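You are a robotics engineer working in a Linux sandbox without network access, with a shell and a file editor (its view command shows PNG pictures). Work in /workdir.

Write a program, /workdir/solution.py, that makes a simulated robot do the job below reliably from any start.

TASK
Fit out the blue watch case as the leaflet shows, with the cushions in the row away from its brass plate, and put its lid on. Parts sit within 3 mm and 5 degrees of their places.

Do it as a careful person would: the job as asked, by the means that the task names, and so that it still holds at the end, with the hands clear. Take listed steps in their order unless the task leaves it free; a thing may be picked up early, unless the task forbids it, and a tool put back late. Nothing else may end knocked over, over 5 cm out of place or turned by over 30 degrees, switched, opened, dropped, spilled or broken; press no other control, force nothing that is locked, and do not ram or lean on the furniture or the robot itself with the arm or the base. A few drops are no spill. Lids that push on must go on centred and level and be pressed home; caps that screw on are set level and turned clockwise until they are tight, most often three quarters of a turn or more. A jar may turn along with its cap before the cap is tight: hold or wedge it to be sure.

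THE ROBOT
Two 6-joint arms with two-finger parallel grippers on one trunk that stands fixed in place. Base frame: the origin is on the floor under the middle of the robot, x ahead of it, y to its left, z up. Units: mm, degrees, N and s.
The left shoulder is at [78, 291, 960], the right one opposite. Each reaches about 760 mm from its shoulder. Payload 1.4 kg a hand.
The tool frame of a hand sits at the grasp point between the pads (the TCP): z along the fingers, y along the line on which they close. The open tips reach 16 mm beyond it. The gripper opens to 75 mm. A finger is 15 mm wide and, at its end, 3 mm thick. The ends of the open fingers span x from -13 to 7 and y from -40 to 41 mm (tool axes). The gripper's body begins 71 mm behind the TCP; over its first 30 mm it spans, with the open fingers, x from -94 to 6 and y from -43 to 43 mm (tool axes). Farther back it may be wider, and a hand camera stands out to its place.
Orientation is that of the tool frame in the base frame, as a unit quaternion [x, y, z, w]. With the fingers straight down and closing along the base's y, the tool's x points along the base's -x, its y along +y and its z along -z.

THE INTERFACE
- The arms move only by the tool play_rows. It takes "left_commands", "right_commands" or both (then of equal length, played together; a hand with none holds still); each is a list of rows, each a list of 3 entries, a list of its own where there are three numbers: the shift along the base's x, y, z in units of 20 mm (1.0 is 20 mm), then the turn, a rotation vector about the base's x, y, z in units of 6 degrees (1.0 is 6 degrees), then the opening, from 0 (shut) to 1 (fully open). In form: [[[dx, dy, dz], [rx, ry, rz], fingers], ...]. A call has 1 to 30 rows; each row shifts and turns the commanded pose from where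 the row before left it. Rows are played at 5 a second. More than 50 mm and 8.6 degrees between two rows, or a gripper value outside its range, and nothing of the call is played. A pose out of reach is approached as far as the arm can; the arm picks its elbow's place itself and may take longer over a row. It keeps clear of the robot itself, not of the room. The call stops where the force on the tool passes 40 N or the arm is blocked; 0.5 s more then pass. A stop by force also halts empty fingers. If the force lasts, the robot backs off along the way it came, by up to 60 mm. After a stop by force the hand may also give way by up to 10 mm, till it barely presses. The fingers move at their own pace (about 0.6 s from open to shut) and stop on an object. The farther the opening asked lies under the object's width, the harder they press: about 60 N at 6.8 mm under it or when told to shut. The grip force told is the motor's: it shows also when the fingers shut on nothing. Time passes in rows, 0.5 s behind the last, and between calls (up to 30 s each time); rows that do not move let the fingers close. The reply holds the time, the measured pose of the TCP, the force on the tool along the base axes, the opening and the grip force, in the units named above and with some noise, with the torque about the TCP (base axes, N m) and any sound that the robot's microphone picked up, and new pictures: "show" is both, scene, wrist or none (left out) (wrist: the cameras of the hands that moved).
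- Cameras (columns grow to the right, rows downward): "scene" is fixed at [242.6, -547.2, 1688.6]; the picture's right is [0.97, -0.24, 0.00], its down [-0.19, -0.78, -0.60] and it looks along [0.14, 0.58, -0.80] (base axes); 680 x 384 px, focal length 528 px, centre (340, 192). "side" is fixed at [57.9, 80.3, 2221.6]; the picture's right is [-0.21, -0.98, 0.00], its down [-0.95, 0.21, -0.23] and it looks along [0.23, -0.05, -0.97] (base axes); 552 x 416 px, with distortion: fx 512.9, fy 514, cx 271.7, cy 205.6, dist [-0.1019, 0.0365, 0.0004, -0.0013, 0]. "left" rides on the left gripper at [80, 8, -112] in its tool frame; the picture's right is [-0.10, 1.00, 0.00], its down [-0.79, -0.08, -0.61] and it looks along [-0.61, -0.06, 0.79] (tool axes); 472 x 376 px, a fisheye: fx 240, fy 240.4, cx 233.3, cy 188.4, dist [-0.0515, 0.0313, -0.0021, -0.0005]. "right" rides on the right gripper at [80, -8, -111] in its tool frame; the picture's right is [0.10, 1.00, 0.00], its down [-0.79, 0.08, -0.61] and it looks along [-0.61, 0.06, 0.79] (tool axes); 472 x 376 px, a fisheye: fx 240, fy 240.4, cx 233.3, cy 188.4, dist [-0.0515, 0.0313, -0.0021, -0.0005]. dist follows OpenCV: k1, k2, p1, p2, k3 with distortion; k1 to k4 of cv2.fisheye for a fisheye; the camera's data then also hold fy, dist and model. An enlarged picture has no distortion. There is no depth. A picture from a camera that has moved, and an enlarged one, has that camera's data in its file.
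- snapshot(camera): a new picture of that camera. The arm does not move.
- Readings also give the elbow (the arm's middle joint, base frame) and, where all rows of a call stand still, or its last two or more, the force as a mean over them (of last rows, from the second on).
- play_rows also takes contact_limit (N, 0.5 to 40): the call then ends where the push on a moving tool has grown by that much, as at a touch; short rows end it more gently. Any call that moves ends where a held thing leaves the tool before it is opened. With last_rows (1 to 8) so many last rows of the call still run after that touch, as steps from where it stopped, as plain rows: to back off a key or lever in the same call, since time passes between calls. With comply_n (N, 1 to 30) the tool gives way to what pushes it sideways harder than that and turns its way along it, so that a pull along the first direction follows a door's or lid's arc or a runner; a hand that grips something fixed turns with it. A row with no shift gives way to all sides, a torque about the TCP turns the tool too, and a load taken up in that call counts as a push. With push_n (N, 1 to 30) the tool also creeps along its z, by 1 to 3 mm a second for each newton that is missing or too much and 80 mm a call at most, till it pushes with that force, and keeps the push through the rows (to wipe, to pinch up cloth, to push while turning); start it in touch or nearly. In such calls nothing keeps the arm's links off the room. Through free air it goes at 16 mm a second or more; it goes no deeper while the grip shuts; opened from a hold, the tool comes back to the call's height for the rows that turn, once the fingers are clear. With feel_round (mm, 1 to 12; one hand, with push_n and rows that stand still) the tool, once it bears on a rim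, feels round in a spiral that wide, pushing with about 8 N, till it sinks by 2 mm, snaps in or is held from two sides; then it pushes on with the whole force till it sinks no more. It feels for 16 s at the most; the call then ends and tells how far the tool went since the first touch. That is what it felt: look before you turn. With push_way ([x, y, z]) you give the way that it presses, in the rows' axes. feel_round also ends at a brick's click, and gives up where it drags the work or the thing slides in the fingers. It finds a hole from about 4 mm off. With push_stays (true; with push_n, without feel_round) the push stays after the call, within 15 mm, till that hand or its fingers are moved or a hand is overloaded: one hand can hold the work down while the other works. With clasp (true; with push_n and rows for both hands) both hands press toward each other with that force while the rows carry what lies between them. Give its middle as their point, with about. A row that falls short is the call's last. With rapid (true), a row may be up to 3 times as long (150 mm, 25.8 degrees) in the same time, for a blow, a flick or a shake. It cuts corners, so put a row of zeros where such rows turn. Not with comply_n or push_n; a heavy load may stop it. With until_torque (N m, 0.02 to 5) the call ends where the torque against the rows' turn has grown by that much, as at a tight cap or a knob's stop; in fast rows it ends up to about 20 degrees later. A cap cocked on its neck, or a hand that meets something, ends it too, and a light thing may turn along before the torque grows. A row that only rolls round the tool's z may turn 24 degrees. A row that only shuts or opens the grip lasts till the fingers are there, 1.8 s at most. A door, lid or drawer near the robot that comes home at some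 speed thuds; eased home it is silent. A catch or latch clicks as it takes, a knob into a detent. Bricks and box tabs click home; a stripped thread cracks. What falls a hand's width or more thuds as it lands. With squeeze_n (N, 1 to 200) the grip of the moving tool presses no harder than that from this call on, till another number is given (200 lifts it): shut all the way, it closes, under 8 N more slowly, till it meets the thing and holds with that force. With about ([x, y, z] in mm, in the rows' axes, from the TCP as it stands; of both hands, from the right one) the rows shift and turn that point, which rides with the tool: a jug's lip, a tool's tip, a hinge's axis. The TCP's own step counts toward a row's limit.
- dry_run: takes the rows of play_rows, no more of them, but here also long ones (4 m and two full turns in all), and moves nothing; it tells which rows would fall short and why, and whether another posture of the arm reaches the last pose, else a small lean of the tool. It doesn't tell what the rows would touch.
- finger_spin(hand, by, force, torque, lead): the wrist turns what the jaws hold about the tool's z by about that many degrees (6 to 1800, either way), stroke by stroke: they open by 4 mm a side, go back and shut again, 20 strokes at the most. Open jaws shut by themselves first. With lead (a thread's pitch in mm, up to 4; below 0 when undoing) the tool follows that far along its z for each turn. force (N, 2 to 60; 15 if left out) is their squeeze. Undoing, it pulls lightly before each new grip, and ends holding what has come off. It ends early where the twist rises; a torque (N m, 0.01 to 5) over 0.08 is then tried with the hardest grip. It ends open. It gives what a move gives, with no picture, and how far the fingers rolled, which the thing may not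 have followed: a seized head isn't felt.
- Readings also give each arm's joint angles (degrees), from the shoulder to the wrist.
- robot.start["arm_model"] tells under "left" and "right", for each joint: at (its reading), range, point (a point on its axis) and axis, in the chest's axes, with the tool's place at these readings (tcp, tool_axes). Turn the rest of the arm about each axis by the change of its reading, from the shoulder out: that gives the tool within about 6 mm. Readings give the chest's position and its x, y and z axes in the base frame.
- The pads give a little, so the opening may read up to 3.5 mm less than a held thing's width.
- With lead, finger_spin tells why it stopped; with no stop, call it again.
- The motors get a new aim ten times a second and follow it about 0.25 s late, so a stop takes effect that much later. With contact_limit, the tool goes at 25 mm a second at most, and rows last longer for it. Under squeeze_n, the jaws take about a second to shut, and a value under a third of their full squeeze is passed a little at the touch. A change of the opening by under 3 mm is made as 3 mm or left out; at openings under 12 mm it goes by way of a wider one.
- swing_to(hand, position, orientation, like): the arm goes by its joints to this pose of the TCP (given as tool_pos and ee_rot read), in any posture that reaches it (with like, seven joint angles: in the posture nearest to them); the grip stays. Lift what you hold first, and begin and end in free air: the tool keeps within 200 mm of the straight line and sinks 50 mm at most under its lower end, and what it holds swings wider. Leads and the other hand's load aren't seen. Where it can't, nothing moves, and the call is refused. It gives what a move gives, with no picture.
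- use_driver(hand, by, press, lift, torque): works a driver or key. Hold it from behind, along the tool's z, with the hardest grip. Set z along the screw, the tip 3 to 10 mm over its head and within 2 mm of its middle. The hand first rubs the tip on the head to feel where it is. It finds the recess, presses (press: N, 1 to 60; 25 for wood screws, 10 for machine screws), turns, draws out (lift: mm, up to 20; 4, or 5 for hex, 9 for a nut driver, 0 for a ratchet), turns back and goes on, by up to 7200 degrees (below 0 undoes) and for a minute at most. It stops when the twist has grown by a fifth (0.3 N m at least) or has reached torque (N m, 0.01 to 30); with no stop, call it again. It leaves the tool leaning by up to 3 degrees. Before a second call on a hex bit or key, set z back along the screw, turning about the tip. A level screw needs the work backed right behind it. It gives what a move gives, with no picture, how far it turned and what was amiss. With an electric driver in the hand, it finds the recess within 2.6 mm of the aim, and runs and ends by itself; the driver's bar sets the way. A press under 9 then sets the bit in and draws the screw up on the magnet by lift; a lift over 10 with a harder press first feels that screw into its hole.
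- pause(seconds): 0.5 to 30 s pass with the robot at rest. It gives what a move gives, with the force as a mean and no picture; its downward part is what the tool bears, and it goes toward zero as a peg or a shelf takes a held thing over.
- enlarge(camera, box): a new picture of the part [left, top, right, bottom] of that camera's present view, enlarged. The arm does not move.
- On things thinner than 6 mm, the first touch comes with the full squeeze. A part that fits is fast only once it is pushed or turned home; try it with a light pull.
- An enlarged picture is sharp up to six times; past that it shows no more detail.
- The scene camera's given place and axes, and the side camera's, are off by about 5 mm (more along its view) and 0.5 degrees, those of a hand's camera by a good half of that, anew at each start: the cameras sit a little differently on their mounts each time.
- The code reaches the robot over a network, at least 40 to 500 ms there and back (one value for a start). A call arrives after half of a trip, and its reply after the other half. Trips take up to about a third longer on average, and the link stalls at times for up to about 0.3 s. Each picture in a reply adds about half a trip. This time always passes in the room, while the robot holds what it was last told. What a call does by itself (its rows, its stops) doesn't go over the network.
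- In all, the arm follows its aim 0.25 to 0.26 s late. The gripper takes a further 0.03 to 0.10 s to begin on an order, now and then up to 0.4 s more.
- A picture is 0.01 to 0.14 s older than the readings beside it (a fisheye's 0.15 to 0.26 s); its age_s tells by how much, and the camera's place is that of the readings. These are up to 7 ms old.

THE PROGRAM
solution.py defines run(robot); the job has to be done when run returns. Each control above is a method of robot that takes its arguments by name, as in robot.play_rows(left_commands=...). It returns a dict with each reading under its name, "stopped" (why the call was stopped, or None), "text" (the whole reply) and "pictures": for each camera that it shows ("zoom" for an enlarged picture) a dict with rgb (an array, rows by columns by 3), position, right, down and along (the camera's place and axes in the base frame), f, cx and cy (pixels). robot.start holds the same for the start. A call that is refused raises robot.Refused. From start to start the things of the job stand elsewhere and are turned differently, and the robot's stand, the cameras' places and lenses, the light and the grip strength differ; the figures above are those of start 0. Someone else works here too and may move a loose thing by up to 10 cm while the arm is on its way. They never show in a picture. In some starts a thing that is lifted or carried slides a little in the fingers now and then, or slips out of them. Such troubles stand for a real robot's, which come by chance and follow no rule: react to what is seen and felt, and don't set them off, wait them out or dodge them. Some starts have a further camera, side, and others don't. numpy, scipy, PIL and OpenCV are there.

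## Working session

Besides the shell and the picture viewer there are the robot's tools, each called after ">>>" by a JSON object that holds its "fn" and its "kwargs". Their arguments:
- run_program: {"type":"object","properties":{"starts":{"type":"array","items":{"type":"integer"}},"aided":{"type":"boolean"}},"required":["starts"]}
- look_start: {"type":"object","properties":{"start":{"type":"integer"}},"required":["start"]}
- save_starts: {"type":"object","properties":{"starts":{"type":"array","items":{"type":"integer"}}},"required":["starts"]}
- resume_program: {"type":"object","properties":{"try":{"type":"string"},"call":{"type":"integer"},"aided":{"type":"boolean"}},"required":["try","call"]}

Start 0 reads:
t: 0.0
left_tool_pos: [293.5, 159.1, 981.2]
left_ee_rot: [0.0, 1.0, -0.003, 0.0]
left_ft_force: [0.8, -0.3, 0.1]
left_torque: [0.02, 0.02, 0.0]
left_finger_gap: 75.0
left_gripper_force: 0.0
left_joint angles: [26.7, 8.3, 0.0, 95.4, 76.1, 89.6, 26.7]
left_elbow: [111.9, 273.9, 1221.2]
right_tool_pos: [277.3, -444.9, 1008.3]
right_ee_rot: [0.002, 1.0, -0.008, 0.004]
right_ft_force: [0.1, 0.1, -0.5]
right_torque: [-0.02, -0.03, -0.04]
right_finger_gap: 75.0
right_gripper_force: 0.0
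right_joint angles: [-28.7, 5.3, 0.0, 92.6, 81.3, 90.6, -28.6]
right_elbow: [99.0, -320.8, 1222.9]
chest position: [0.2, -0.1, 960.1]
chest axes: [[1.0, -0.0002, 0.0], [0.0002, 1.0, 0.0], [0.0, 0.0, 1.0]]
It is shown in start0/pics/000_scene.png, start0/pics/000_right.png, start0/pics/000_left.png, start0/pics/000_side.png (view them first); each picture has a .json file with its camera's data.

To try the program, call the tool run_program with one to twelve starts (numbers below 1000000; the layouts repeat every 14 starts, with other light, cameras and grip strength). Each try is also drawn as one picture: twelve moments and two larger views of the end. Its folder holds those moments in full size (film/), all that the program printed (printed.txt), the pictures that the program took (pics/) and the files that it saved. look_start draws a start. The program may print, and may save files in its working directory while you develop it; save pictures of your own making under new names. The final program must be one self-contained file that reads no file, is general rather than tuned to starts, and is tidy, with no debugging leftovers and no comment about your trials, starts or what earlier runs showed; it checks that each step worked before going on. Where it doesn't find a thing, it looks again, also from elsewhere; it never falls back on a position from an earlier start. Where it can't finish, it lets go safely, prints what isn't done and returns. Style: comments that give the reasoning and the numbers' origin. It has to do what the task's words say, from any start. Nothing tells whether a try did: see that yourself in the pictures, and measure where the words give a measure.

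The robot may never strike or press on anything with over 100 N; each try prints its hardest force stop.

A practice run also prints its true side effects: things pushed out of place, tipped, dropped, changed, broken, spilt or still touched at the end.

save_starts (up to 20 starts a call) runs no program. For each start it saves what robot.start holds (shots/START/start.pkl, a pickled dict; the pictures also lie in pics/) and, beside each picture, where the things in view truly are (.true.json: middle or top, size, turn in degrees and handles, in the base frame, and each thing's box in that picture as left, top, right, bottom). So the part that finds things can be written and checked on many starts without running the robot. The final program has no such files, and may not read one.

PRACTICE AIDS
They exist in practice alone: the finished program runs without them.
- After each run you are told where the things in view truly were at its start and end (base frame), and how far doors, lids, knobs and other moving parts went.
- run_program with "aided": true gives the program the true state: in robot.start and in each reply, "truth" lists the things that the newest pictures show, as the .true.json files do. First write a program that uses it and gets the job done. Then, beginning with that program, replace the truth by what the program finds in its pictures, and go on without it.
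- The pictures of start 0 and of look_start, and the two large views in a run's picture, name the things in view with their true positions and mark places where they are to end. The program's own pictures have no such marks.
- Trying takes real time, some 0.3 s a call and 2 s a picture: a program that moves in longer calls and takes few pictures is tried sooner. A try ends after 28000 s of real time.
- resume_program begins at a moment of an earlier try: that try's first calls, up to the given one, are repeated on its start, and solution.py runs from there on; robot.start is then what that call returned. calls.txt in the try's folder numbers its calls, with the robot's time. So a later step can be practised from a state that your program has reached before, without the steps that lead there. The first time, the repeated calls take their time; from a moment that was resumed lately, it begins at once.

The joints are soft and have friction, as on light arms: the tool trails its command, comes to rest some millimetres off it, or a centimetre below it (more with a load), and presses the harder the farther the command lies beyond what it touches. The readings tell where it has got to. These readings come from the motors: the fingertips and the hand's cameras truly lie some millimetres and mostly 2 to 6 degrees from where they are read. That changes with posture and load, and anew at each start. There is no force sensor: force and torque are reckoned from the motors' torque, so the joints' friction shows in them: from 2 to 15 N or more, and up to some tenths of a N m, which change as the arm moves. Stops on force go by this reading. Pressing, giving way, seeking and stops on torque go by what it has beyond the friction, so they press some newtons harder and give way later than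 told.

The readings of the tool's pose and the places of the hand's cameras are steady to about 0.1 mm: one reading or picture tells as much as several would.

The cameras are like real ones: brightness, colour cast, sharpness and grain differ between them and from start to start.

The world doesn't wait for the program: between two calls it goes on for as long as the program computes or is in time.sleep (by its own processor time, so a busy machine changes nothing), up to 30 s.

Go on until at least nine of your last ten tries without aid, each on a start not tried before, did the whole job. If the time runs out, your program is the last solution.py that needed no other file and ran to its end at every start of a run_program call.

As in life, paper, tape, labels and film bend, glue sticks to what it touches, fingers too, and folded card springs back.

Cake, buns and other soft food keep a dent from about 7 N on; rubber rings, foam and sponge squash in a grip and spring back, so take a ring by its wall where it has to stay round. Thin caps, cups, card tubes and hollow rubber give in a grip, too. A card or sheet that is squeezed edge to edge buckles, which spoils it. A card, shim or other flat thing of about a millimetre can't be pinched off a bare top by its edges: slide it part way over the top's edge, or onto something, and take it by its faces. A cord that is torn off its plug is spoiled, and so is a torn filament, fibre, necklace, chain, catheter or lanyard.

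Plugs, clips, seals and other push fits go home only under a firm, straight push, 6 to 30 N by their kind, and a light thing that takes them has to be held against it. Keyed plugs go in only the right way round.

```bash
cd /workdir; ls -laR . | head -50; cat start0/pics/*.json; nproc; free -g; python3 -c "import cv2, scipy, numpy; print(cv2.__version__, scipy.__version__, numpy.__version__)"
```

```text
.:
total 16
drwxr-xr-x  4 agent agent 4096 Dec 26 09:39 .
drwxr-xr-x 22 root  root  4096 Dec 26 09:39 ..
drwxr-xr-x  2 agent agent 4096 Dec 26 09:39 pics
drwxr-xr-x  3 agent agent 4096 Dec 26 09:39 start0

./pics:
total 8
drwxr-xr-x 2 agent agent 4096 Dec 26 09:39 .
drwxr-xr-x 4 agent agent 4096 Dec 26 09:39 ..

./start0:
total 12
drwxr-xr-x 3 agent agent 4096 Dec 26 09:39 .
drwxr-xr-x 4 agent agent 4096 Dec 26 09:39 ..
drwxr-xr-x 2 agent agent 4096 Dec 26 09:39 pics

./start0/pics:
total 1216
drwxr-xr-x 2 agent agent   4096 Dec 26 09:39 .
drwxr-xr-x 3 agent agent   4096 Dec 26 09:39 ..
-rw-r--r-- 1 agent agent    275 Jan  1  1970 000_left.json
-rw-r--r-- 1 agent agent 264965 Jan  1  1970 000_left.png
-rw-r--r-- 1 agent agent    276 Jan  1  1970 000_right.json
-rw-r--r-- 1 agent agent 223318 Jan  1  1970 000_right.png
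-rw-r--r-- 1 agent agent    197 Jan  1  1970 000_scene.json
-rw-r--r-- 1 agent agent 409275 Jan  1  1970 000_scene.png
-rw-r--r-- 1 agent agent    273 Jan  1  1970 000_side.json
-rw-r--r-- 1 agent agent 317905 Jan  1  1970 000_side.png
{"position": [213.5, 167.7, 1092.7], "right": [0.0966, 0.9954, -0.0071], "down": [0.7871, -0.072, 0.6125], "along": [0.6091, -0.0647, -0.7904], "f": 240.0, "cx": 233.3, "cy": 188.4, "fy": 240.4, "dist": [-0.0515, 0.0313, -0.0021, -0.0005], "model": "fisheye", "age_s": 0.258}{"position": [195.2, -450.2, 1119.4], "right": [-0.0946, 0.9954, -0.0168], "down": [0.7818, 0.0847, 0.6178], "along": [0.6163, 0.0454, -0.7861], "f": 240.0, "cx": 233.3, "cy": 188.4, "fy": 240.4, "dist": [-0.0515, 0.0313, -0.0021, -0.0005], "model": "fisheye", "age_s": 0.192}{"position": [242.6, -547.2, 1688.6], "right": [0.9719, -0.2355, 0.0], "down": [-0.1891, -0.7802, -0.5962], "along": [0.1404, 0.5795, -0.8028], "f": 527.5, "cx": 340.0, "cy": 192.0, "age_s": 0.116}{"position": [57.9, 80.3, 2221.6], "right": [-0.2149, -0.9766, 0.0], "down": [-0.9504, 0.2092, -0.2303], "along": [0.225, -0.0495, -0.9731], "f": 512.9, "cx": 271.7, "cy": 205.6, "fy": 514.0, "dist": [-0.1019, 0.0365, 0.0004, -0.0013, 0], "model": "radial", "age_s": 0.133}2
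               total        used        free      shared  buff/cache   available
Mem:               3           0           3           0           0           3
Swap:              0           0           0
4.12.0 1.16.1 2.3.5
```

View /workdir/start0/pics/000_scene.png

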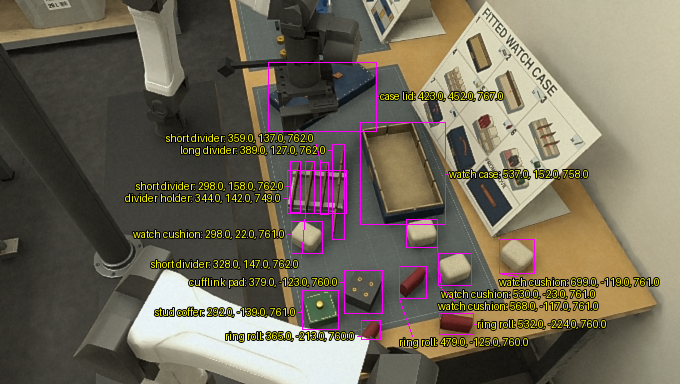

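View /workdir/start0/pics/000_right.png

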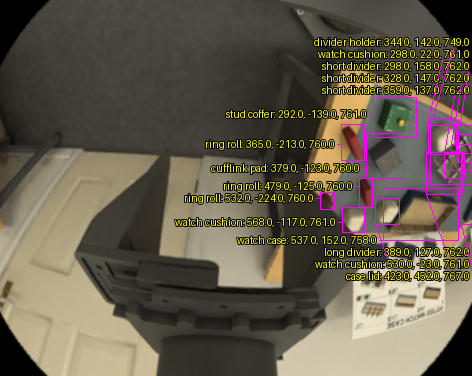

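View /workdir/start0/pics/000_left.png

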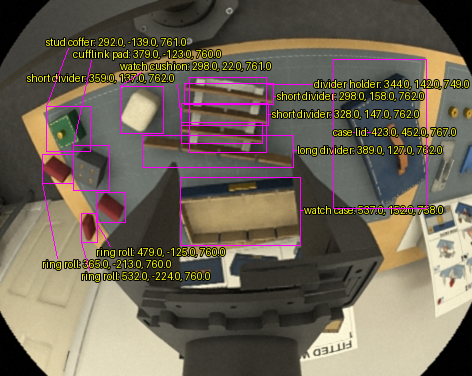

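View /workdir/start0/pics/000_side.png

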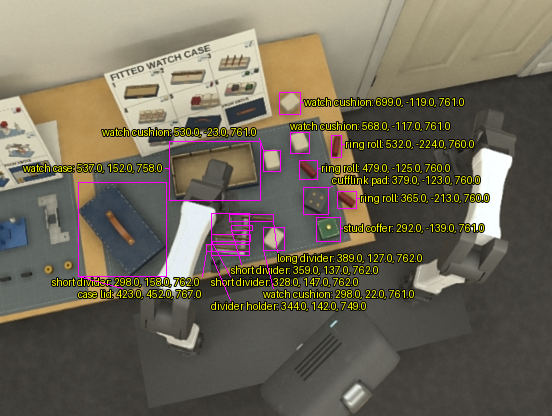

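>>> {"fn": "save_starts", "kwargs": {"starts": [0,1,2,3,4,5,6,7,8,9,10,11,12,13]}}

```text
shots/0: start.pkl, pics/000_scene.true.json, pics/000_right.true.json, pics/000_left.true.json, pics/000_side.true.json
shots/1: start.pkl, pics/000_scene.true.json, pics/000_right.true.json, pics/000_left.true.json, pics/000_side.true.json
shots/2: start.pkl, pics/000_scene.true.json, pics/000_right.true.json, pics/000_left.true.json, pics/000_side.true.json
shots/3: start.pkl, pics/000_scene.true.json, pics/000_right.true.json, pics/000_left.true.json, pics/000_side.true.json
shots/4: start.pkl, pics/000_scene.true.json, pics/000_right.true.json, pics/000_left.true.json, pics/000_side.true.json
shots/5: start.pkl, pics/000_scene.true.json, pics/000_right.true.json, pics/000_left.true.json, pics/000_side.true.json
shots/6: start.pkl, pics/000_scene.true.json, pics/000_right.true.json, pics/000_left.true.json, pics/000_side.true.json
shots/7: start.pkl, pics/000_scene.true.json, pics/000_right.true.json, pics/000_left.true.json, pics/000_side.true.json
shots/8: start.pkl, pics/000_scene.true.json, pics/000_right.true.json, pics/000_left.true.json, pics/000_side.true.json
shots/9: start.pkl, pics/000_scene.true.json, pics/000_right.true.json, pics/000_left.true.json, pics/000_side.true.json
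shots/10: start.pkl, pics/000_scene.true.json, pics/000_right.true.json, pics/000_left.true.json, pics/000_side.true.json
shots/11: start.pkl, pics/000_scene.true.json, pics/000_right.true.json, pics/000_left.true.json, pics/000_side.true.json
shots/12: start.pkl, pics/000_scene.true.json, pics/000_right.true.json, pics/000_left.true.json, pics/000_side.true.json
shots/13: start.pkl, pics/000_scene.true.json, pics/000_right.true.json, pics/000_left.true.json, pics/000_side.true.json
```

```bash
cd /workdir; ls -R shots | head -40; cat shots/0/pics/*scene*.true.json
```

```text
shots:
0
1
10
11
12
13
2
3
4
5
6
7
8
9

shots/0:
pics
start.pkl

shots/0/pics:
000_left.json
000_left.png
000_left.true.json
000_right.json
000_right.png
000_right.true.json
000_scene.json
000_scene.png
000_scene.true.json
000_side.json
000_side.png
000_side.true.json

shots/1:
pics
start.pkl

shots/1/pics:
000_left.json
{"time_s": 0.0, "things": [{"name": "watch case", "centre": [537.0, 152.0, 758.0], "size": [253.0, 134.0, 36.0], "yaw": -92.0, "tilt": 0, "foot_top_z": [740.0, 776.0], "box": [360, 122, 445, 224]}, {"name": "long divider", "centre": [389.0, 127.0, 762.0], "size": [242.0, 4.0, 28.0], "yaw": -108.0, "tilt": 0, "foot_top_z": [748.0, 776.0], "box": [332, 144, 344, 239]}, {"name": "short divider", "centre": [359.0, 137.0, 762.0], "size": [122.0, 4.0, 28.0], "yaw": -108.0, "tilt": 0, "foot_top_z": [748.0, 776.0], "box": [320, 162, 328, 214]}, {"name": "short divider", "centre": [328.0, 147.0, 762.0], "size": [122.0, 4.0, 28.0], "yaw": -108.0, "tilt": 0, "foot_top_z": [748.0, 776.0], "box": [305, 161, 314, 213]}, {"name": "short divider", "centre": [298.0, 158.0, 762.0], "size": [122.0, 4.0, 28.0], "yaw": -108.0, "tilt": 0, "foot_top_z": [748.0, 776.0], "box": [290, 161, 300, 212]}, {"name":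 "watch cushion", "centre": [699.0, -119.0, 761.0], "size": [44.0, 55.0, 42.0], "yaw": 28.0, "tilt": 0, "foot_top_z": [740.0, 782.0], "box": [499, 239, 534, 273]}, {"name": "watch cushion", "centre": [298.0, 22.0, 761.0], "size": [44.0, 55.0, 42.0], "yaw": 45.0, "tilt": 0, "foot_top_z": [740.0, 782.0], "box": [291, 221, 322, 253]}, {"name": "watch cushion", "centre": [530.0, -23.0, 761.0], "size": [44.0, 55.0, 42.0], "yaw": -89.0, "tilt": 0, "foot_top_z": [740.0, 782.0], "box": [406, 219, 437, 247]}, {"name": "watch cushion", "centre": [568.0, -117.0, 761.0], "size": [44.0, 55.0, 42.0], "yaw": -81.0, "tilt": 0, "foot_top_z": [740.0, 782.0], "box": [438, 253, 471, 285]}, {"name": "ring roll", "centre": [479.0, -125.0, 760.0], "size": [18.0, 55.0, 41.0], "yaw": -59.0, "tilt": 0, "foot_top_z": [740.0, 781.0], "box": [399, 266, 426, 298]}, {"name": "ring roll", "centre": [365.0, -213.0, 760.0], "size": [18.0, 55.0, 41.0], "yaw": 131.0, "tilt": 0, "foot_top_z": [740.0, 781.0], "box": [361, 320, 380, 339]}, {"name": "ring roll", "centre": [532.0, -224.0, 760.0], "size": [18.0, 55.0, 41.0], "yaw": 67.0, "tilt": 0, "foot_top_z": [740.0, 781.0], "box": [439, 313, 473, 334]}, {"name": "cufflink pad", "centre": [379.0, -123.0, 760.0], "size": [55.0, 55.0, 40.0], "yaw": -129.0, "tilt": 0, "foot_top_z": [740.0, 780.0], "box": [344, 270, 382, 313]}, {"name": "stud coffer", "centre": [292.0, -139.0, 761.0], "size": [55.0, 55.0, 43.0], "yaw": -87.0, "tilt": 0, "foot_top_z": [740.0, 783.0], "box": [302, 290, 338, 329]}, {"name": "case lid", "centre": [423.0, 452.0, 767.0], "size": [253.0, 133.0, 55.0], "yaw": -151.0, "tilt": 0, "foot_top_z": [740.0, 795.0], "box": [268, 62, 376, 131]}, {"name": "divider holder", "centre": [344.0, 142.0, 749.0], "size": [100.0, 120.0, 18.0], "yaw": -108.0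, "tilt": 0, "foot_top_z": [740.0, 758.0], "box": [287, 170, 346, 213]}]}
```

```bash
cd /workdir; cat > t0.py <<'E'
import pickle, json, glob, numpy as np, cv2
np.set_printoptions(precision=3, suppress=True)
d=pickle.load(open('shots/0/start.pkl','rb'))
for k,v in d.items():
    if k!='pictures': print(k, v)
for k,v in d['pictures'].items():
    print(k, {a:(b.shape if a=='rgb' else b) for a,b in v.items()})
ims=[]
for s in range(14):
    d=pickle.load(open(f'shots/{s}/start.pkl','rb'))
    print(s, list(d['pictures']), d['left_tool_pos'], d['right_tool_pos'], d['chest position'] if 'chest position' in d else None, {k:(v['rgb'].shape,v['position'],v['f']) for k,v in d['pictures'].items() if k in('scene','side')})
E
python3 t0.py
```

```text
stopped None
text t: 0.0
left_tool_pos: [293.5, 159.1, 981.2]
left_ee_rot: [0.0, 1.0, -0.003, 0.0]
left_ft_force: [0.8, -0.3, 0.1]
left_torque: [0.02, 0.02, 0.0]
left_finger_gap: 75.0
left_gripper_force: 0.0
left_joint angles: [26.7, 8.3, 0.0, 95.4, 76.1, 89.6, 26.7]
left_elbow: [111.9, 273.9, 1221.2]
right_tool_pos: [277.3, -444.9, 1008.3]
right_ee_rot: [0.002, 1.0, -0.008, 0.004]
right_ft_force: [0.1, 0.1, -0.5]
right_torque: [-0.02, -0.03, -0.04]
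right_finger_gap: 75.0
right_gripper_force: 0.0
right_joint angles: [-28.7, 5.3, 0.0, 92.6, 81.3, 90.6, -28.6]
right_elbow: [99.0, -320.8, 1222.9]
chest position: [0.2, -0.1, 960.1]
chest axes: [[1.0, -0.0002, 0.0], [0.0002, 1.0, 0.0], [0.0, 0.0, 1.0]]
t 0.0
left_tool_pos [293.5, 159.1, 981.2]
left_ee_rot [0.0, 1.0, -0.003, 0.0]
left_ft_force [0.8, -0.3, 0.1]
left_torque [0.02, 0.02, 0.0]
left_finger_gap 75.0
left_gripper_force 0.0
left_joint angles [26.7, 8.3, 0.0, 95.4, 76.1, 89.6, 26.7]
left_elbow [111.9, 273.9, 1221.2]
right_tool_pos [277.3, -444.9, 1008.3]
right_ee_rot [0.002, 1.0, -0.008, 0.004]
right_ft_force [0.1, 0.1, -0.5]
right_torque [-0.02, -0.03, -0.04]
right_finger_gap 75.0
right_gripper_force 0.0
right_joint angles [-28.7, 5.3, 0.0, 92.6, 81.3, 90.6, -28.6]
right_elbow [99.0, -320.8, 1222.9]
chest position [0.2, -0.1, 960.1]
chest axes [[1.0, -0.0002, 0.0], [0.0002, 1.0, 0.0], [0.0, 0.0, 1.0]]
arm_model {'left': {'at': [26.68, 8.3, 0.0, 95.42, 76.08, 89.62, 26.72], 'range': [[-148.0, 173.0], [-88.0, 118.0], [0.0, 0.0], [2.0, 175.0], [-88.0, 88.0], [2.0, 178.0], [-118.0, 118.0]], 'point': [[60.0, 300.0, -40.9], [77.9, 291.0, 0.0], [77.9, 291.0, 0.0], [111.9, 273.9, 261.2], [337.3, 160.6, 261.4], [372.8, 142.8, 187.5], [337.5, 160.3, 152.1]], 'axis': [[0.0, 0.0, -1.0], [0.449, 0.8935, 0.0], [0.0, 0.0, 0.0], [0.449, 0.8935, 0.0], [0.449, 0.8935, 0.0], [0.8935, -0.449, 0.0035], [-0.0002, 0.0074, 1.0]], 'slides': [False, False, False, False, False, False, False], 'tcp': [293.6, 159.3, 21.1], 'tool_axes': [[-1.0, -0.0006, -0.0002], [-0.0006, 1.0, -0.0074], [0.0002, -0.0074, -1.0]]}, 'right': {'at': [-28.71, 5.25, 0.0, 92.55, 81.29, 90.57, -28.55], 'range': [[-148.0, 173.0], [-88.0, 118.0], [0.0, 0.0], [2.0, 175.0], [-88.0, 88.0], [2.0, 178.0], [-118.0, 118.0]],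 'point': [[60.0, -300.0, -40.9], [77.6, -309.6, 0.0], [77.6, -309.6, 0.0], [98.8, -321.2, 262.9], [318.8, -441.7, 289.1], [354.4, -461.3, 215.7], [320.1, -442.9, 179.8]], 'axis': [[0.0, 0.0, 1.0], [0.4804, 0.877, 0.0], [0.0, 0.0, 0.0], [0.4804, 0.877, 0.0], [0.4804, 0.877, 0.0], [-0.8769, 0.4804, -0.0158], [0.0091, -0.0163, -0.9998]], 'slides': [False, False, False, False, False, False, False], 'tcp': [277.3, -444.9, 48.4], 'tool_axes': [[-1.0, 0.0028, -0.0091], [0.003, 0.9999, -0.0162], [0.0091, -0.0163, -0.9998]]}}
scene {'position': array([ 242.6, -547.2, 1688.6]), 'right': array([ 0.972, -0.235,  0.   ]), 'down': array([-0.189, -0.78 , -0.596]), 'along': array([ 0.14 ,  0.58 , -0.803]), 'f': 527.5, 'cx': 340.0, 'cy': 192.0, 'age_s': 0.116, 'rgb': (384, 680, 3)}
right {'position': array([ 195.2, -450.2, 1119.4]), 'right': array([-0.095,  0.995, -0.017]), 'down': array([0.782, 0.085, 0.618]), 'along': array([ 0.616,  0.045, -0.786]), 'f': 240.0, 'cx': 233.3, 'cy': 188.4, 'fy': 240.4, 'dist': array([-0.051,  0.031, -0.002, -0.001]), 'model': 'fisheye', 'age_s': 0.192, 'rgb': (376, 472, 3)}
left {'position': array([ 213.5,  167.7, 1092.7]), 'right': array([ 0.097,  0.995, -0.007]), 'down': array([ 0.787, -0.072,  0.613]), 'along': array([ 0.609, -0.065, -0.79 ]), 'f': 240.0, 'cx': 233.3, 'cy': 188.4, 'fy': 240.4, 'dist': array([-0.051,  0.031, -0.002, -0.001]), 'model': 'fisheye', 'age_s': 0.258, 'rgb': (376, 472, 3)}
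side {'position': array([  57.9,   80.3, 2221.6]), 'right': array([-0.215, -0.977,  0.   ]), 'down': array([-0.95 ,  0.209, -0.23 ]), 'along': array([ 0.225, -0.05 , -0.973]), 'f': 512.9, 'cx': 271.7, 'cy': 205.6, 'fy': 514.0, 'dist': array([-0.102,  0.036,  0.   , -0.001,  0.   ]), 'model': 'radial', 'age_s': 0.133, 'rgb': (416, 552, 3)}
0 ['scene', 'right', 'left', 'side'] [293.5, 159.1, 981.2] [277.3, -444.9, 1008.3] [0.2, -0.1, 960.1] {'scene': ((384, 680, 3), array([ 242.6, -547.2, 1688.6]), 527.5), 'side': ((416, 552, 3), array([  57.9,   80.3, 2221.6]), 512.9)}
1 ['scene', 'right', 'left', 'side'] [300.4, 144.5, 997.6] [263.0, -463.6, 981.2] [-0.0, 0.1, 960.1] {'scene': ((384, 680, 3), array([ 864.9, -464.7, 1647. ]), 494.5), 'side': ((416, 552, 3), array([ 212.1,   25.6, 1887.5]), 455.3)}
2 ['scene', 'right', 'left', 'side'] [312.0, 122.6, 960.2] [351.4, -181.8, 959.9] [0.1, 0.1, 960.0] {'scene': ((384, 680, 3), array([ 501. ,  692.8, 1620.4]), 396.0), 'side': ((416, 552, 3), array([ 258.7,  167.8, 1820. ]), 389.2)}
3 ['scene', 'right', 'left', 'side'] [293.8, 159.5, 988.1] [279.9, -437.3, 1004.2] [-0.1, -0.0, 960.0] {'scene': ((384, 680, 3), array([ 791.6,  662.4, 1522.4]), 427.8), 'side': ((416, 552, 3), array([ 198.3,  -42.5, 1838.8]), 414.4)}
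4 ['scene', 'right', 'left', 'side'] [301.6, 254.6, 1027.4] [297.6, -399.4, 984.4] [0.0, 0.3, 960.1] {'scene': ((384, 680, 3), array([ -23.9, -299.5, 1717. ]), 527.5), 'side': ((416, 552, 3), array([ 520.3,   71.7, 1898.8]), 393.3)}
5 ['scene', 'right', 'left', 'side'] [308.1, 134.0, 960.1] [289.9, -168.3, 1015.9] [-0.1, 0.0, 960.1] {'scene': ((384, 680, 3), array([ -30.5, -838.1, 1623.3]), 527.5), 'side': ((416, 552, 3), array([ 564.5,  173.8, 1853.8]), 369.4)}
6 ['scene', 'right', 'left', 'side'] [261.6, 462.0, 997.6] [262.1, -465.4, 959.1] [-0.2, -0.0, 960.1] {'scene': ((384, 680, 3), array([ 776.5,  614.6, 1541.1]), 487.1), 'side': ((416, 552, 3), array([ 136.9, -124.3, 1823.9]), 364.2)}
7 ['scene', 'right', 'left', 'side'] [291.4, 411.7, 957.6] [301.9, -255.8, 960.0] [0.2, -0.0, 959.9] {'scene': ((384, 680, 3), array([  47.9,  701.2, 1979.2]), 505.8), 'side': ((416, 552, 3), array([  -4. ,   52.5, 2160.1]), 512.9)}
8 ['scene', 'right', 'left', 'side'] [281.5, 431.0, 957.8] [348.1, -184.9, 960.0] [-0.2, -0.3, 960.1] {'scene': ((384, 680, 3), array([ 205.8,  622.1, 1662.1]), 411.4), 'side': ((416, 552, 3), array([ 763.3,   23.3, 1831.2]), 440.8)}
9 ['scene', 'right', 'left', 'side'] [259.5, 81.6, 1009.2] [328.3, -219.5, 992.5] [0.1, 0.0, 959.9] {'scene': ((384, 680, 3), array([   3.8, 1070. , 1557.9]), 527.5), 'side': ((416, 552, 3), array([ 696.9,  173.3, 1817.2]), 389.5)}
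10 ['scene', 'right', 'left', 'side'] [254.5, 98.7, 1024.3] [267.3, -452.1, 959.4] [-0.0, 0.1, 959.9] {'scene': ((384, 680, 3), array([ 330.3,  895.5, 1861.1]), 506.1), 'side': ((416, 552, 3), array([ 623. ,  290.5, 2174.7]), 443.6)}
11 ['scene', 'right', 'left', 'side'] [266.2, 457.4, 1005.0] [371.1, -217.3, 959.4] [0.0, -0.1, 959.8] {'scene': ((384, 680, 3), array([ 697.2, 1191.2, 1621.3]), 527.5), 'side': ((416, 552, 3), array([ 588.2,  383.7, 1847.3]), 398.8)}
12 ['scene', 'right', 'left', 'side'] [281.7, 432.6, 1011.0] [355.0, -172.0, 960.0] [0.0, -0.1, 959.9] {'scene': ((384, 680, 3), array([ 749. ,  818.6, 1933.3]), 525.1), 'side': ((416, 552, 3), array([ 185.5, -238.1, 2153. ]), 503.5)}
13 ['scene', 'right', 'left', 'side'] [302.2, 142.8, 960.2] [264.6, -460.9, 1014.7] [-0.1, 0.3, 960.0] {'scene': ((384, 680, 3), array([ 515.2, -639.2, 1613.1]), 480.7), 'side': ((416, 552, 3), array([ -80.7,  -40. , 2138.7]), 512.9)}
```

```bash
cd /workdir; mkdir -p v; cat > t1.py <<'E'
import pickle, json, glob, numpy as np, cv2
def mont(ims, cols):
    h=max(i.shape[0] for i in ims); w=max(i.shape[1] for i in ims)
    rows=(len(ims)+cols-1)//cols
    M=np.zeros((rows*h,cols*w,3),np.uint8)
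    for k,i in enumerate(ims):
        M[(k//cols)*h:(k//cols)*h+i.shape[0],(k%cols)*w:(k%cols)*w+i.shape[1]]=i
    return M
ims=[]
for s in range(14):
    d=pickle.load(open(f'shots/{s}/start.pkl','rb'))
    im=d['pictures']['scene']['rgb'][...,::-1].copy()
    cv2.putText(im,str(s),(5,25),0,0.9,(0,255,255),2)
    ims.append(im)
cv2.imwrite('v/m1.png',mont(ims[:8],2)); cv2.imwrite('v/m2.png',mont(ims[8:],2))
for s in range(14):
    seen={}
    for f in glob.glob(f'shots/{s}/pics/*.true.json'):
        for t in json.load(open(f))['things']:
            seen[(t['name'],tuple(t['centre']))]=t
    print('---',s)
    print('; '.join(f"{k[0][:12]} {[int(x) for x in t['centre']]} {int(t['yaw'])}"+(f" {t['size']}" if s in (1,2) else '') for k,t in sorted(seen.items())))
E
python3 t1.py
```

```text
--- 0
case lid [423, 452, 767] -151; cufflink pad [379, -123, 760] -129; divider hold [344, 142, 749] -108; long divider [389, 127, 762] -108; ring roll [365, -213, 760] 131; ring roll [479, -125, 760] -59; ring roll [532, -224, 760] 67; short divide [298, 158, 762] -108; short divide [328, 147, 762] -108; short divide [359, 137, 762] -108; stud coffer [292, -139, 761] -87; watch case [537, 152, 758] -92; watch cushio [298, 22, 761] 45; watch cushio [530, -23, 761] -89; watch cushio [568, -117, 761] -81; watch cushio [699, -119, 761] 28
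--- 1
case lid [535, 413, 767] 86 [253.0, 133.0, 55.0]; cufflink pad [602, -174, 760] 0 [55.0, 55.0, 40.0]; divider hold [358, 95, 749] -91 [100.0, 120.0, 18.0]; long divider [406, 95, 762] -91 [242.0, 4.0, 28.0]; ring roll [410, -141, 760] -6 [18.0, 55.0, 41.0]; ring roll [411, -256, 760] 12 [18.0, 55.0, 41.0]; ring roll [665, -83, 760] -83 [18.0, 55.0, 41.0]; short divide [311, 96, 762] -91 [122.0, 4.0, 28.0]; short divide [343, 96, 762] -91 [122.0, 4.0, 28.0]; short divide [374, 95, 762] -91 [122.0, 4.0, 28.0]; stud coffer [351, -103, 761] -103 [55.0, 55.0, 43.0]; watch case [555, 133, 758] -96 [253.0, 134.0, 36.0]; watch cushio [348, -244, 761] 7 [44.0, 55.0, 42.0]; watch cushio [523, -169, 761] 166 [44.0, 55.0, 42.0]; watch cushio [531, -88, 761] -9 [44.0, 55.0, 42.0]; watch cushio [724, -149, 761] -91 [44.0, 55.0, 42.0]
--- 2
case lid [541, 407, 767] -4 [253.0, 133.0, 55.0]; cufflink pad [344, -58, 760] -177 [55.0, 55.0, 40.0]; divider hold [399, 154, 749] -91 [100.0, 120.0, 18.0]; long divider [447, 154, 762] -91 [242.0, 4.0, 28.0]; ring roll [451, -129, 760] 175 [18.0, 55.0, 41.0]; ring roll [569, -198, 760] -94 [18.0, 55.0, 41.0]; ring roll [640, -245, 760] -19 [18.0, 55.0, 41.0]; short divide [351, 155, 762] -91 [122.0, 4.0, 28.0]; short divide [383, 155, 762] -91 [122.0, 4.0, 28.0]; short divide [415, 154, 762] -91 [122.0, 4.0, 28.0]; stud coffer [333, -246, 761] 16 [55.0, 55.0, 43.0]; watch case [545, 114, 758] -89 [253.0, 134.0, 36.0]; watch cushio [479, -243, 761] -119 [44.0, 55.0, 42.0]; watch cushio [492, -57, 761] 99 [44.0, 55.0, 42.0]; watch cushio [628, -76, 761] -93 [44.0, 55.0, 42.0]; watch cushio [720, -190, 761] -82 [44.0, 55.0, 42.0]
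--- 3
case lid [470, 421, 767] -8; cufflink pad [345, 275, 760] -30; divider hold [369, 139, 749] -97; long divider [417, 134, 762] -97; ring roll [577, -36, 760] -129; ring roll [579, -209, 760] -114; ring roll [604, -140, 760] 112; short divide [322, 145, 762] -97; short divide [353, 141, 762] -97; short divide [385, 137, 762] -97; stud coffer [403, -50, 761] 72; watch case [564, 156, 758] -101; watch cushio [361, -175, 761] 18; watch cushio [449, -136, 761] 130; watch cushio [681, -65, 761] -58; watch cushio [705, -177, 761] -159
--- 4
case lid [450, 498, 767] 151; cufflink pad [431, 17, 760] -13; divider hold [319, 228, 749] -96; long divider [367, 223, 762] -96; ring roll [295, 68, 760] -151; ring roll [565, 13, 760] 92; ring roll [578, -59, 760] -11; short divide [272, 233, 762] -96; short divide [303, 230, 762] -96; short divide [335, 226, 762] -96; stud coffer [432, -73, 761] -74; watch case [521, 208, 758] -101; watch cushio [308, -23, 761] 1; watch cushio [472, -166, 761] 14; watch cushio [580, -147, 761] -15; watch cushio [702, -46, 761] 158
--- 5
case lid [541, 408, 767] 29; cufflink pad [413, -40, 760] -153; divider hold [435, 113, 749] -96; long divider [483, 108, 762] -96; ring roll [410, -247, 760] -41; ring roll [535, -138, 760] -13; ring roll [651, -269, 760] -65; short divide [387, 118, 762] -96; short divide [419, 115, 762] -96; short divide [451, 112, 762] -96; stud coffer [491, -230, 761] 148; watch case [593, 111, 758] -90; watch cushio [463, -127, 761] -143; watch cushio [546, -63, 761] -9; watch cushio [673, -191, 761] 176; watch cushio [675, -96, 761] 152
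--- 6
case lid [461, 379, 767] -13; cufflink pad [338, -240, 760] 177; long divider [436, 110, 762] -90; ring roll [344, -165, 760] -100; ring roll [401, -19, 760] -5; ring roll [455, -226, 760] -94; short divide [340, 110, 762] -90; short divide [372, 110, 762] -90; short divide [404, 110, 762] -90; stud coffer [428, -108, 761] 5; thumb nut [400, 575, 747] -90; watch case [547, 129, 758] -84; watch cushio [519, -119, 761] -51; watch cushio [607, -227, 761] -78; watch cushio [610, -63, 761] 179; watch cushio [629, -135, 761] 71
--- 7
case lid [470, 307, 767] -54; cufflink pad [461, -180, 760] 69; long divider [444, -8, 762] -67; ring roll [357, -277, 760] -32; ring roll [367, -168, 760] -177; ring roll [567, -252, 760] -101; short divide [356, -45, 762] -67; short divide [385, -33, 762] -67; short divide [415, -20, 762] -67; stud coffer [373, -360, 761] 157; thumb nut [400, 475, 747] -90; watch case [590, 19, 758] -86; watch cushio [489, -362, 761] 34; watch cushio [650, -271, 761] -4; watch cushio [653, -195, 761] -107; watch cushio [729, -311, 761] 102
--- 8
case lid [531, 355, 767] 131; cufflink pad [385, -288, 760] 64; long divider [457, 58, 762] -92; ring roll [390, -89, 760] 46; ring roll [483, -158, 760] -4; ring roll [720, -192, 760] 58; short divide [361, 61, 762] -92; short divide [393, 60, 762] -92; short divide [425, 59, 762] -92; stud coffer [408, -202, 761] -92; thumb nut [450, 525, 747] -90; watch case [609, 54, 758] -80; watch cushio [473, -309, 761] 87; watch cushio [550, -177, 761] 27; watch cushio [556, -326, 761] -91; watch cushio [711, -294, 761] 75
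--- 9
case lid [485, 311, 767] 21; cufflink pad [336, -96, 760] 18; divider hold [376, 67, 749] -103; long divider [423, 56, 762] -103; ring roll [375, -182, 760] -78; ring roll [564, -346, 760] -30; ring roll [664, -342, 760] 129; short divide [329, 78, 762] -103; short divide [361, 71, 762] -103; short divide [392, 63, 762] -103; stud coffer [370, -247, 761] -14; watch case [569, 21, 758] -94; watch cushio [370, -341, 761] 172; watch cushio [479, -155, 761] -82; watch cushio [568, -253, 761] -85; watch cushio [621, -164, 761] 144
--- 10
case lid [435, 377, 767] -10; cufflink pad [348, 229, 760] 121; divider hold [388, 110, 749] -90; long divider [436, 110, 762] -90; ring roll [332, -67, 760] 116; ring roll [420, -135, 760] -68; ring roll [431, -60, 760] -144; short divide [340, 110, 762] -90; short divide [372, 110, 762] -90; short divide [404, 110, 762] -90; stud coffer [501, -148, 761] -176; watch case [569, 110, 758] -91; watch cushio [372, -252, 761] 74; watch cushio [553, -68, 761] -75; watch cushio [606, -261, 761] 53; watch cushio [625, -147, 761] 129
--- 11
case lid [792, 222, 767] -41; cufflink pad [426, 65, 760] -96; long divider [591, 122, 762] -131; ring roll [335, -161, 760] 156; ring roll [349, 34, 760] -157; ring roll [407, -84, 760] -72; short divide [518, 185, 762] -131; short divide [543, 164, 762] -131; short divide [567, 143, 762] -131; stud coffer [299, -95, 761] 135; watch case [669, -6, 758] -124; watch cushio [476, -343, 761] 124; watch cushio [482, -156, 761] -98; watch cushio [582, -173, 761] -128; watch cushio [675, -351, 761] -26
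--- 12
case lid [465, 338, 767] -100; cufflink pad [377, -149, 760] -16; divider hold [412, 61, 749] -90; long divider [460, 60, 762] -90; ring roll [399, -71, 760] -109; ring roll [461, -314, 760] -6; ring roll [496, -206, 760] 99; short divide [364, 61, 762] -90; short divide [396, 61, 762] -90; short divide [428, 61, 762] -90; stud coffer [394, -274, 761] 129; watch case [610, 57, 758] -88; watch cushio [522, -262, 761] -1; watch cushio [582, -151, 761] 51; watch cushio [682, -293, 761] -133; watch cushio [686, -176, 761] -4
--- 13
case lid [518, 357, 767] -45; cufflink pad [482, -141, 760] 3; divider hold [417, 66, 749] -80; long divider [464, 74, 762] -80; ring roll [316, -239, 760] 53; ring roll [345, 281, 760] 160; ring roll [374, -50, 760] -62; short divide [370, 57, 762] -80; short divide [401, 63, 762] -80; short divide [433, 69, 762] -80; stud coffer [395, -157, 761] -38; watch case [586, 71, 758] -93; watch cushio [401, -289, 761] 8; watch cushio [532, -318, 761] 71; watch cushio [608, -218, 761] 80; watch cushio [675, -142, 761] -83
```

View /workdir/v/m1.png

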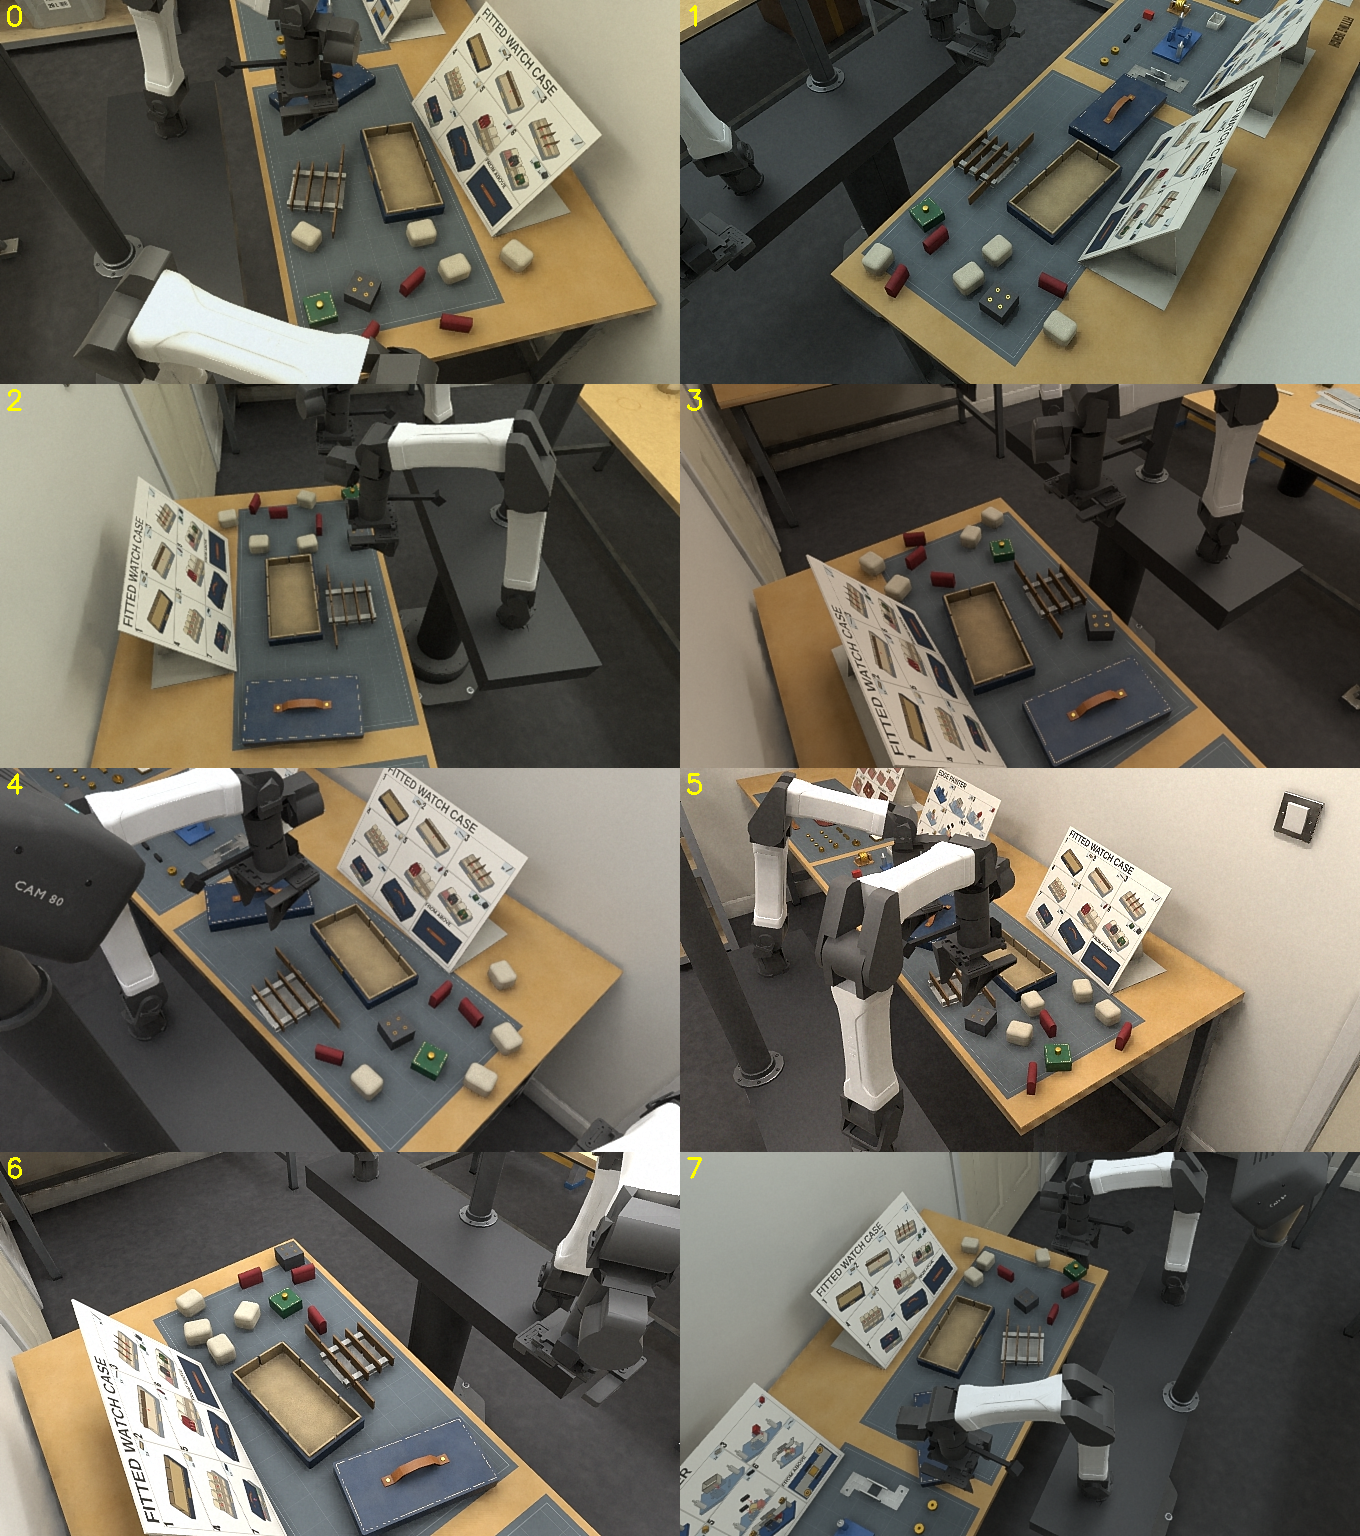

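View /workdir/v/m2.png

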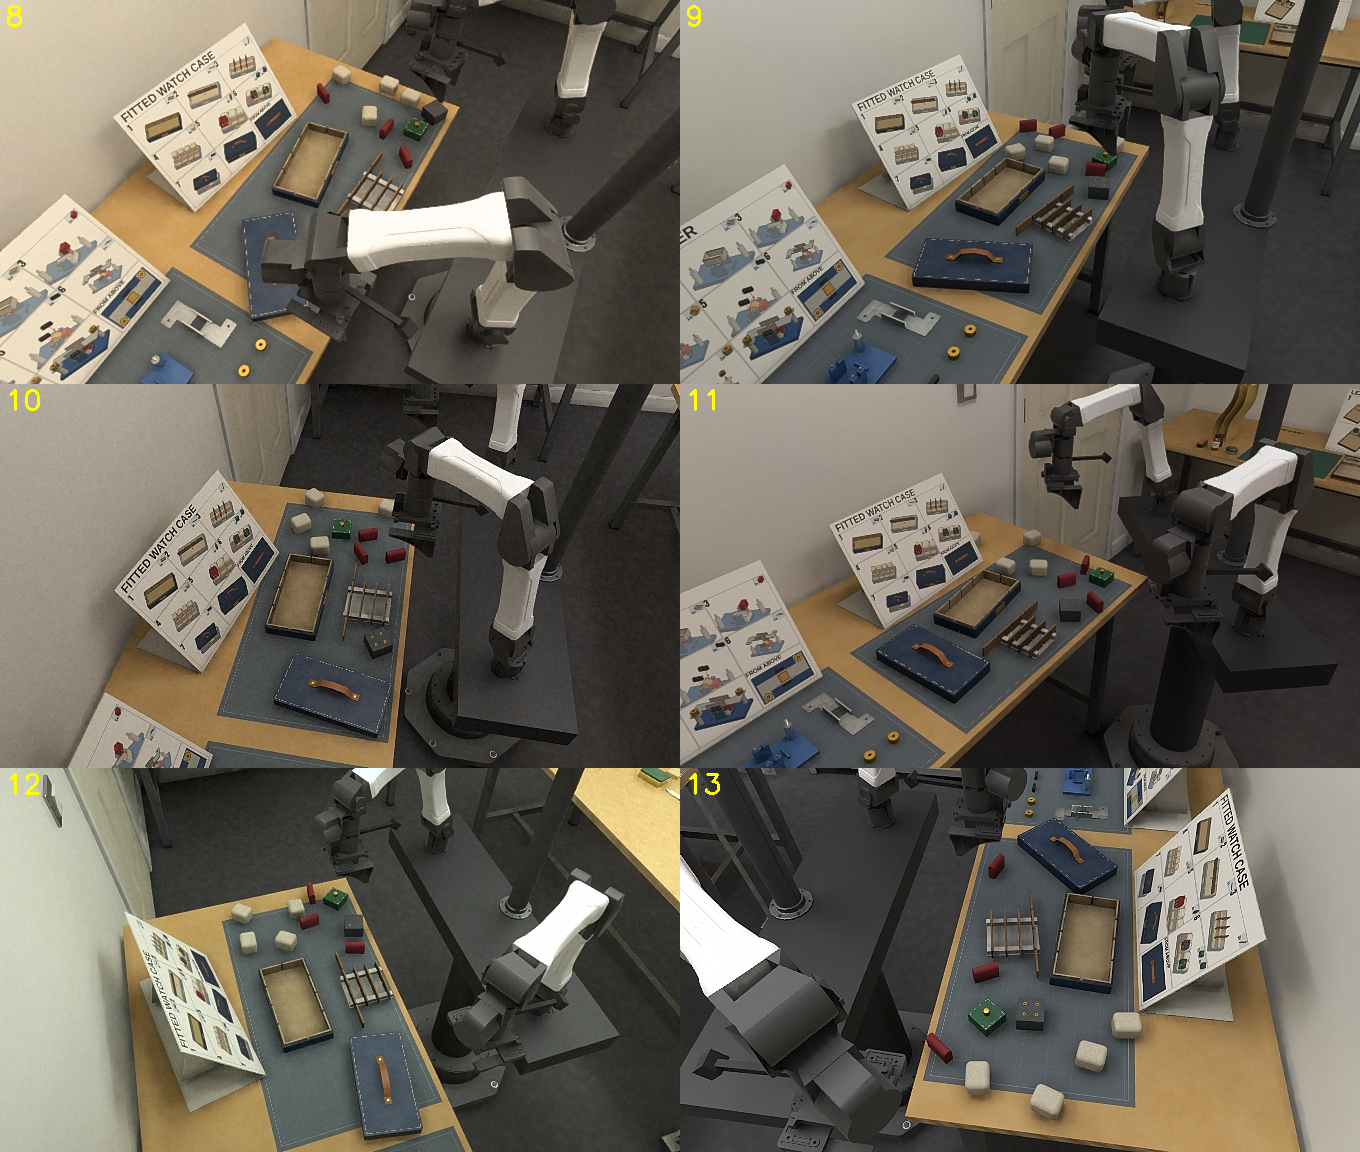

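```bash
cd /workdir; cat > solution.py <<'E'
import numpy as np, cv2
def run(robot):
    def z(cam, box, name):
        r = robot.enlarge(camera=cam, box=box)
        p = r['pictures']['zoom']
        print(name, {k:(v.shape if k=='rgb' else v) for k,v in p.items()})
        print(r['text'])
    z('scene',[330,0,540,210],'leaf')
    z('scene',[350,30,440,120],'leaf')
    z('scene',[400,50,490,140],'leaf')
    z('scene',[440,80,530,170],'leaf')
    z('scene',[330,70,420,160],'leaf')
    z('scene',[380,95,470,185],'leaf')
    z('scene',[305,130,425,240],'case')
    z('scene',[240,170,350,280],'holder')
    z('scene',[350,220,470,320],'parts')
    z('side',[200,100,330,200],'parts')
E
```

```text
(no output)
```

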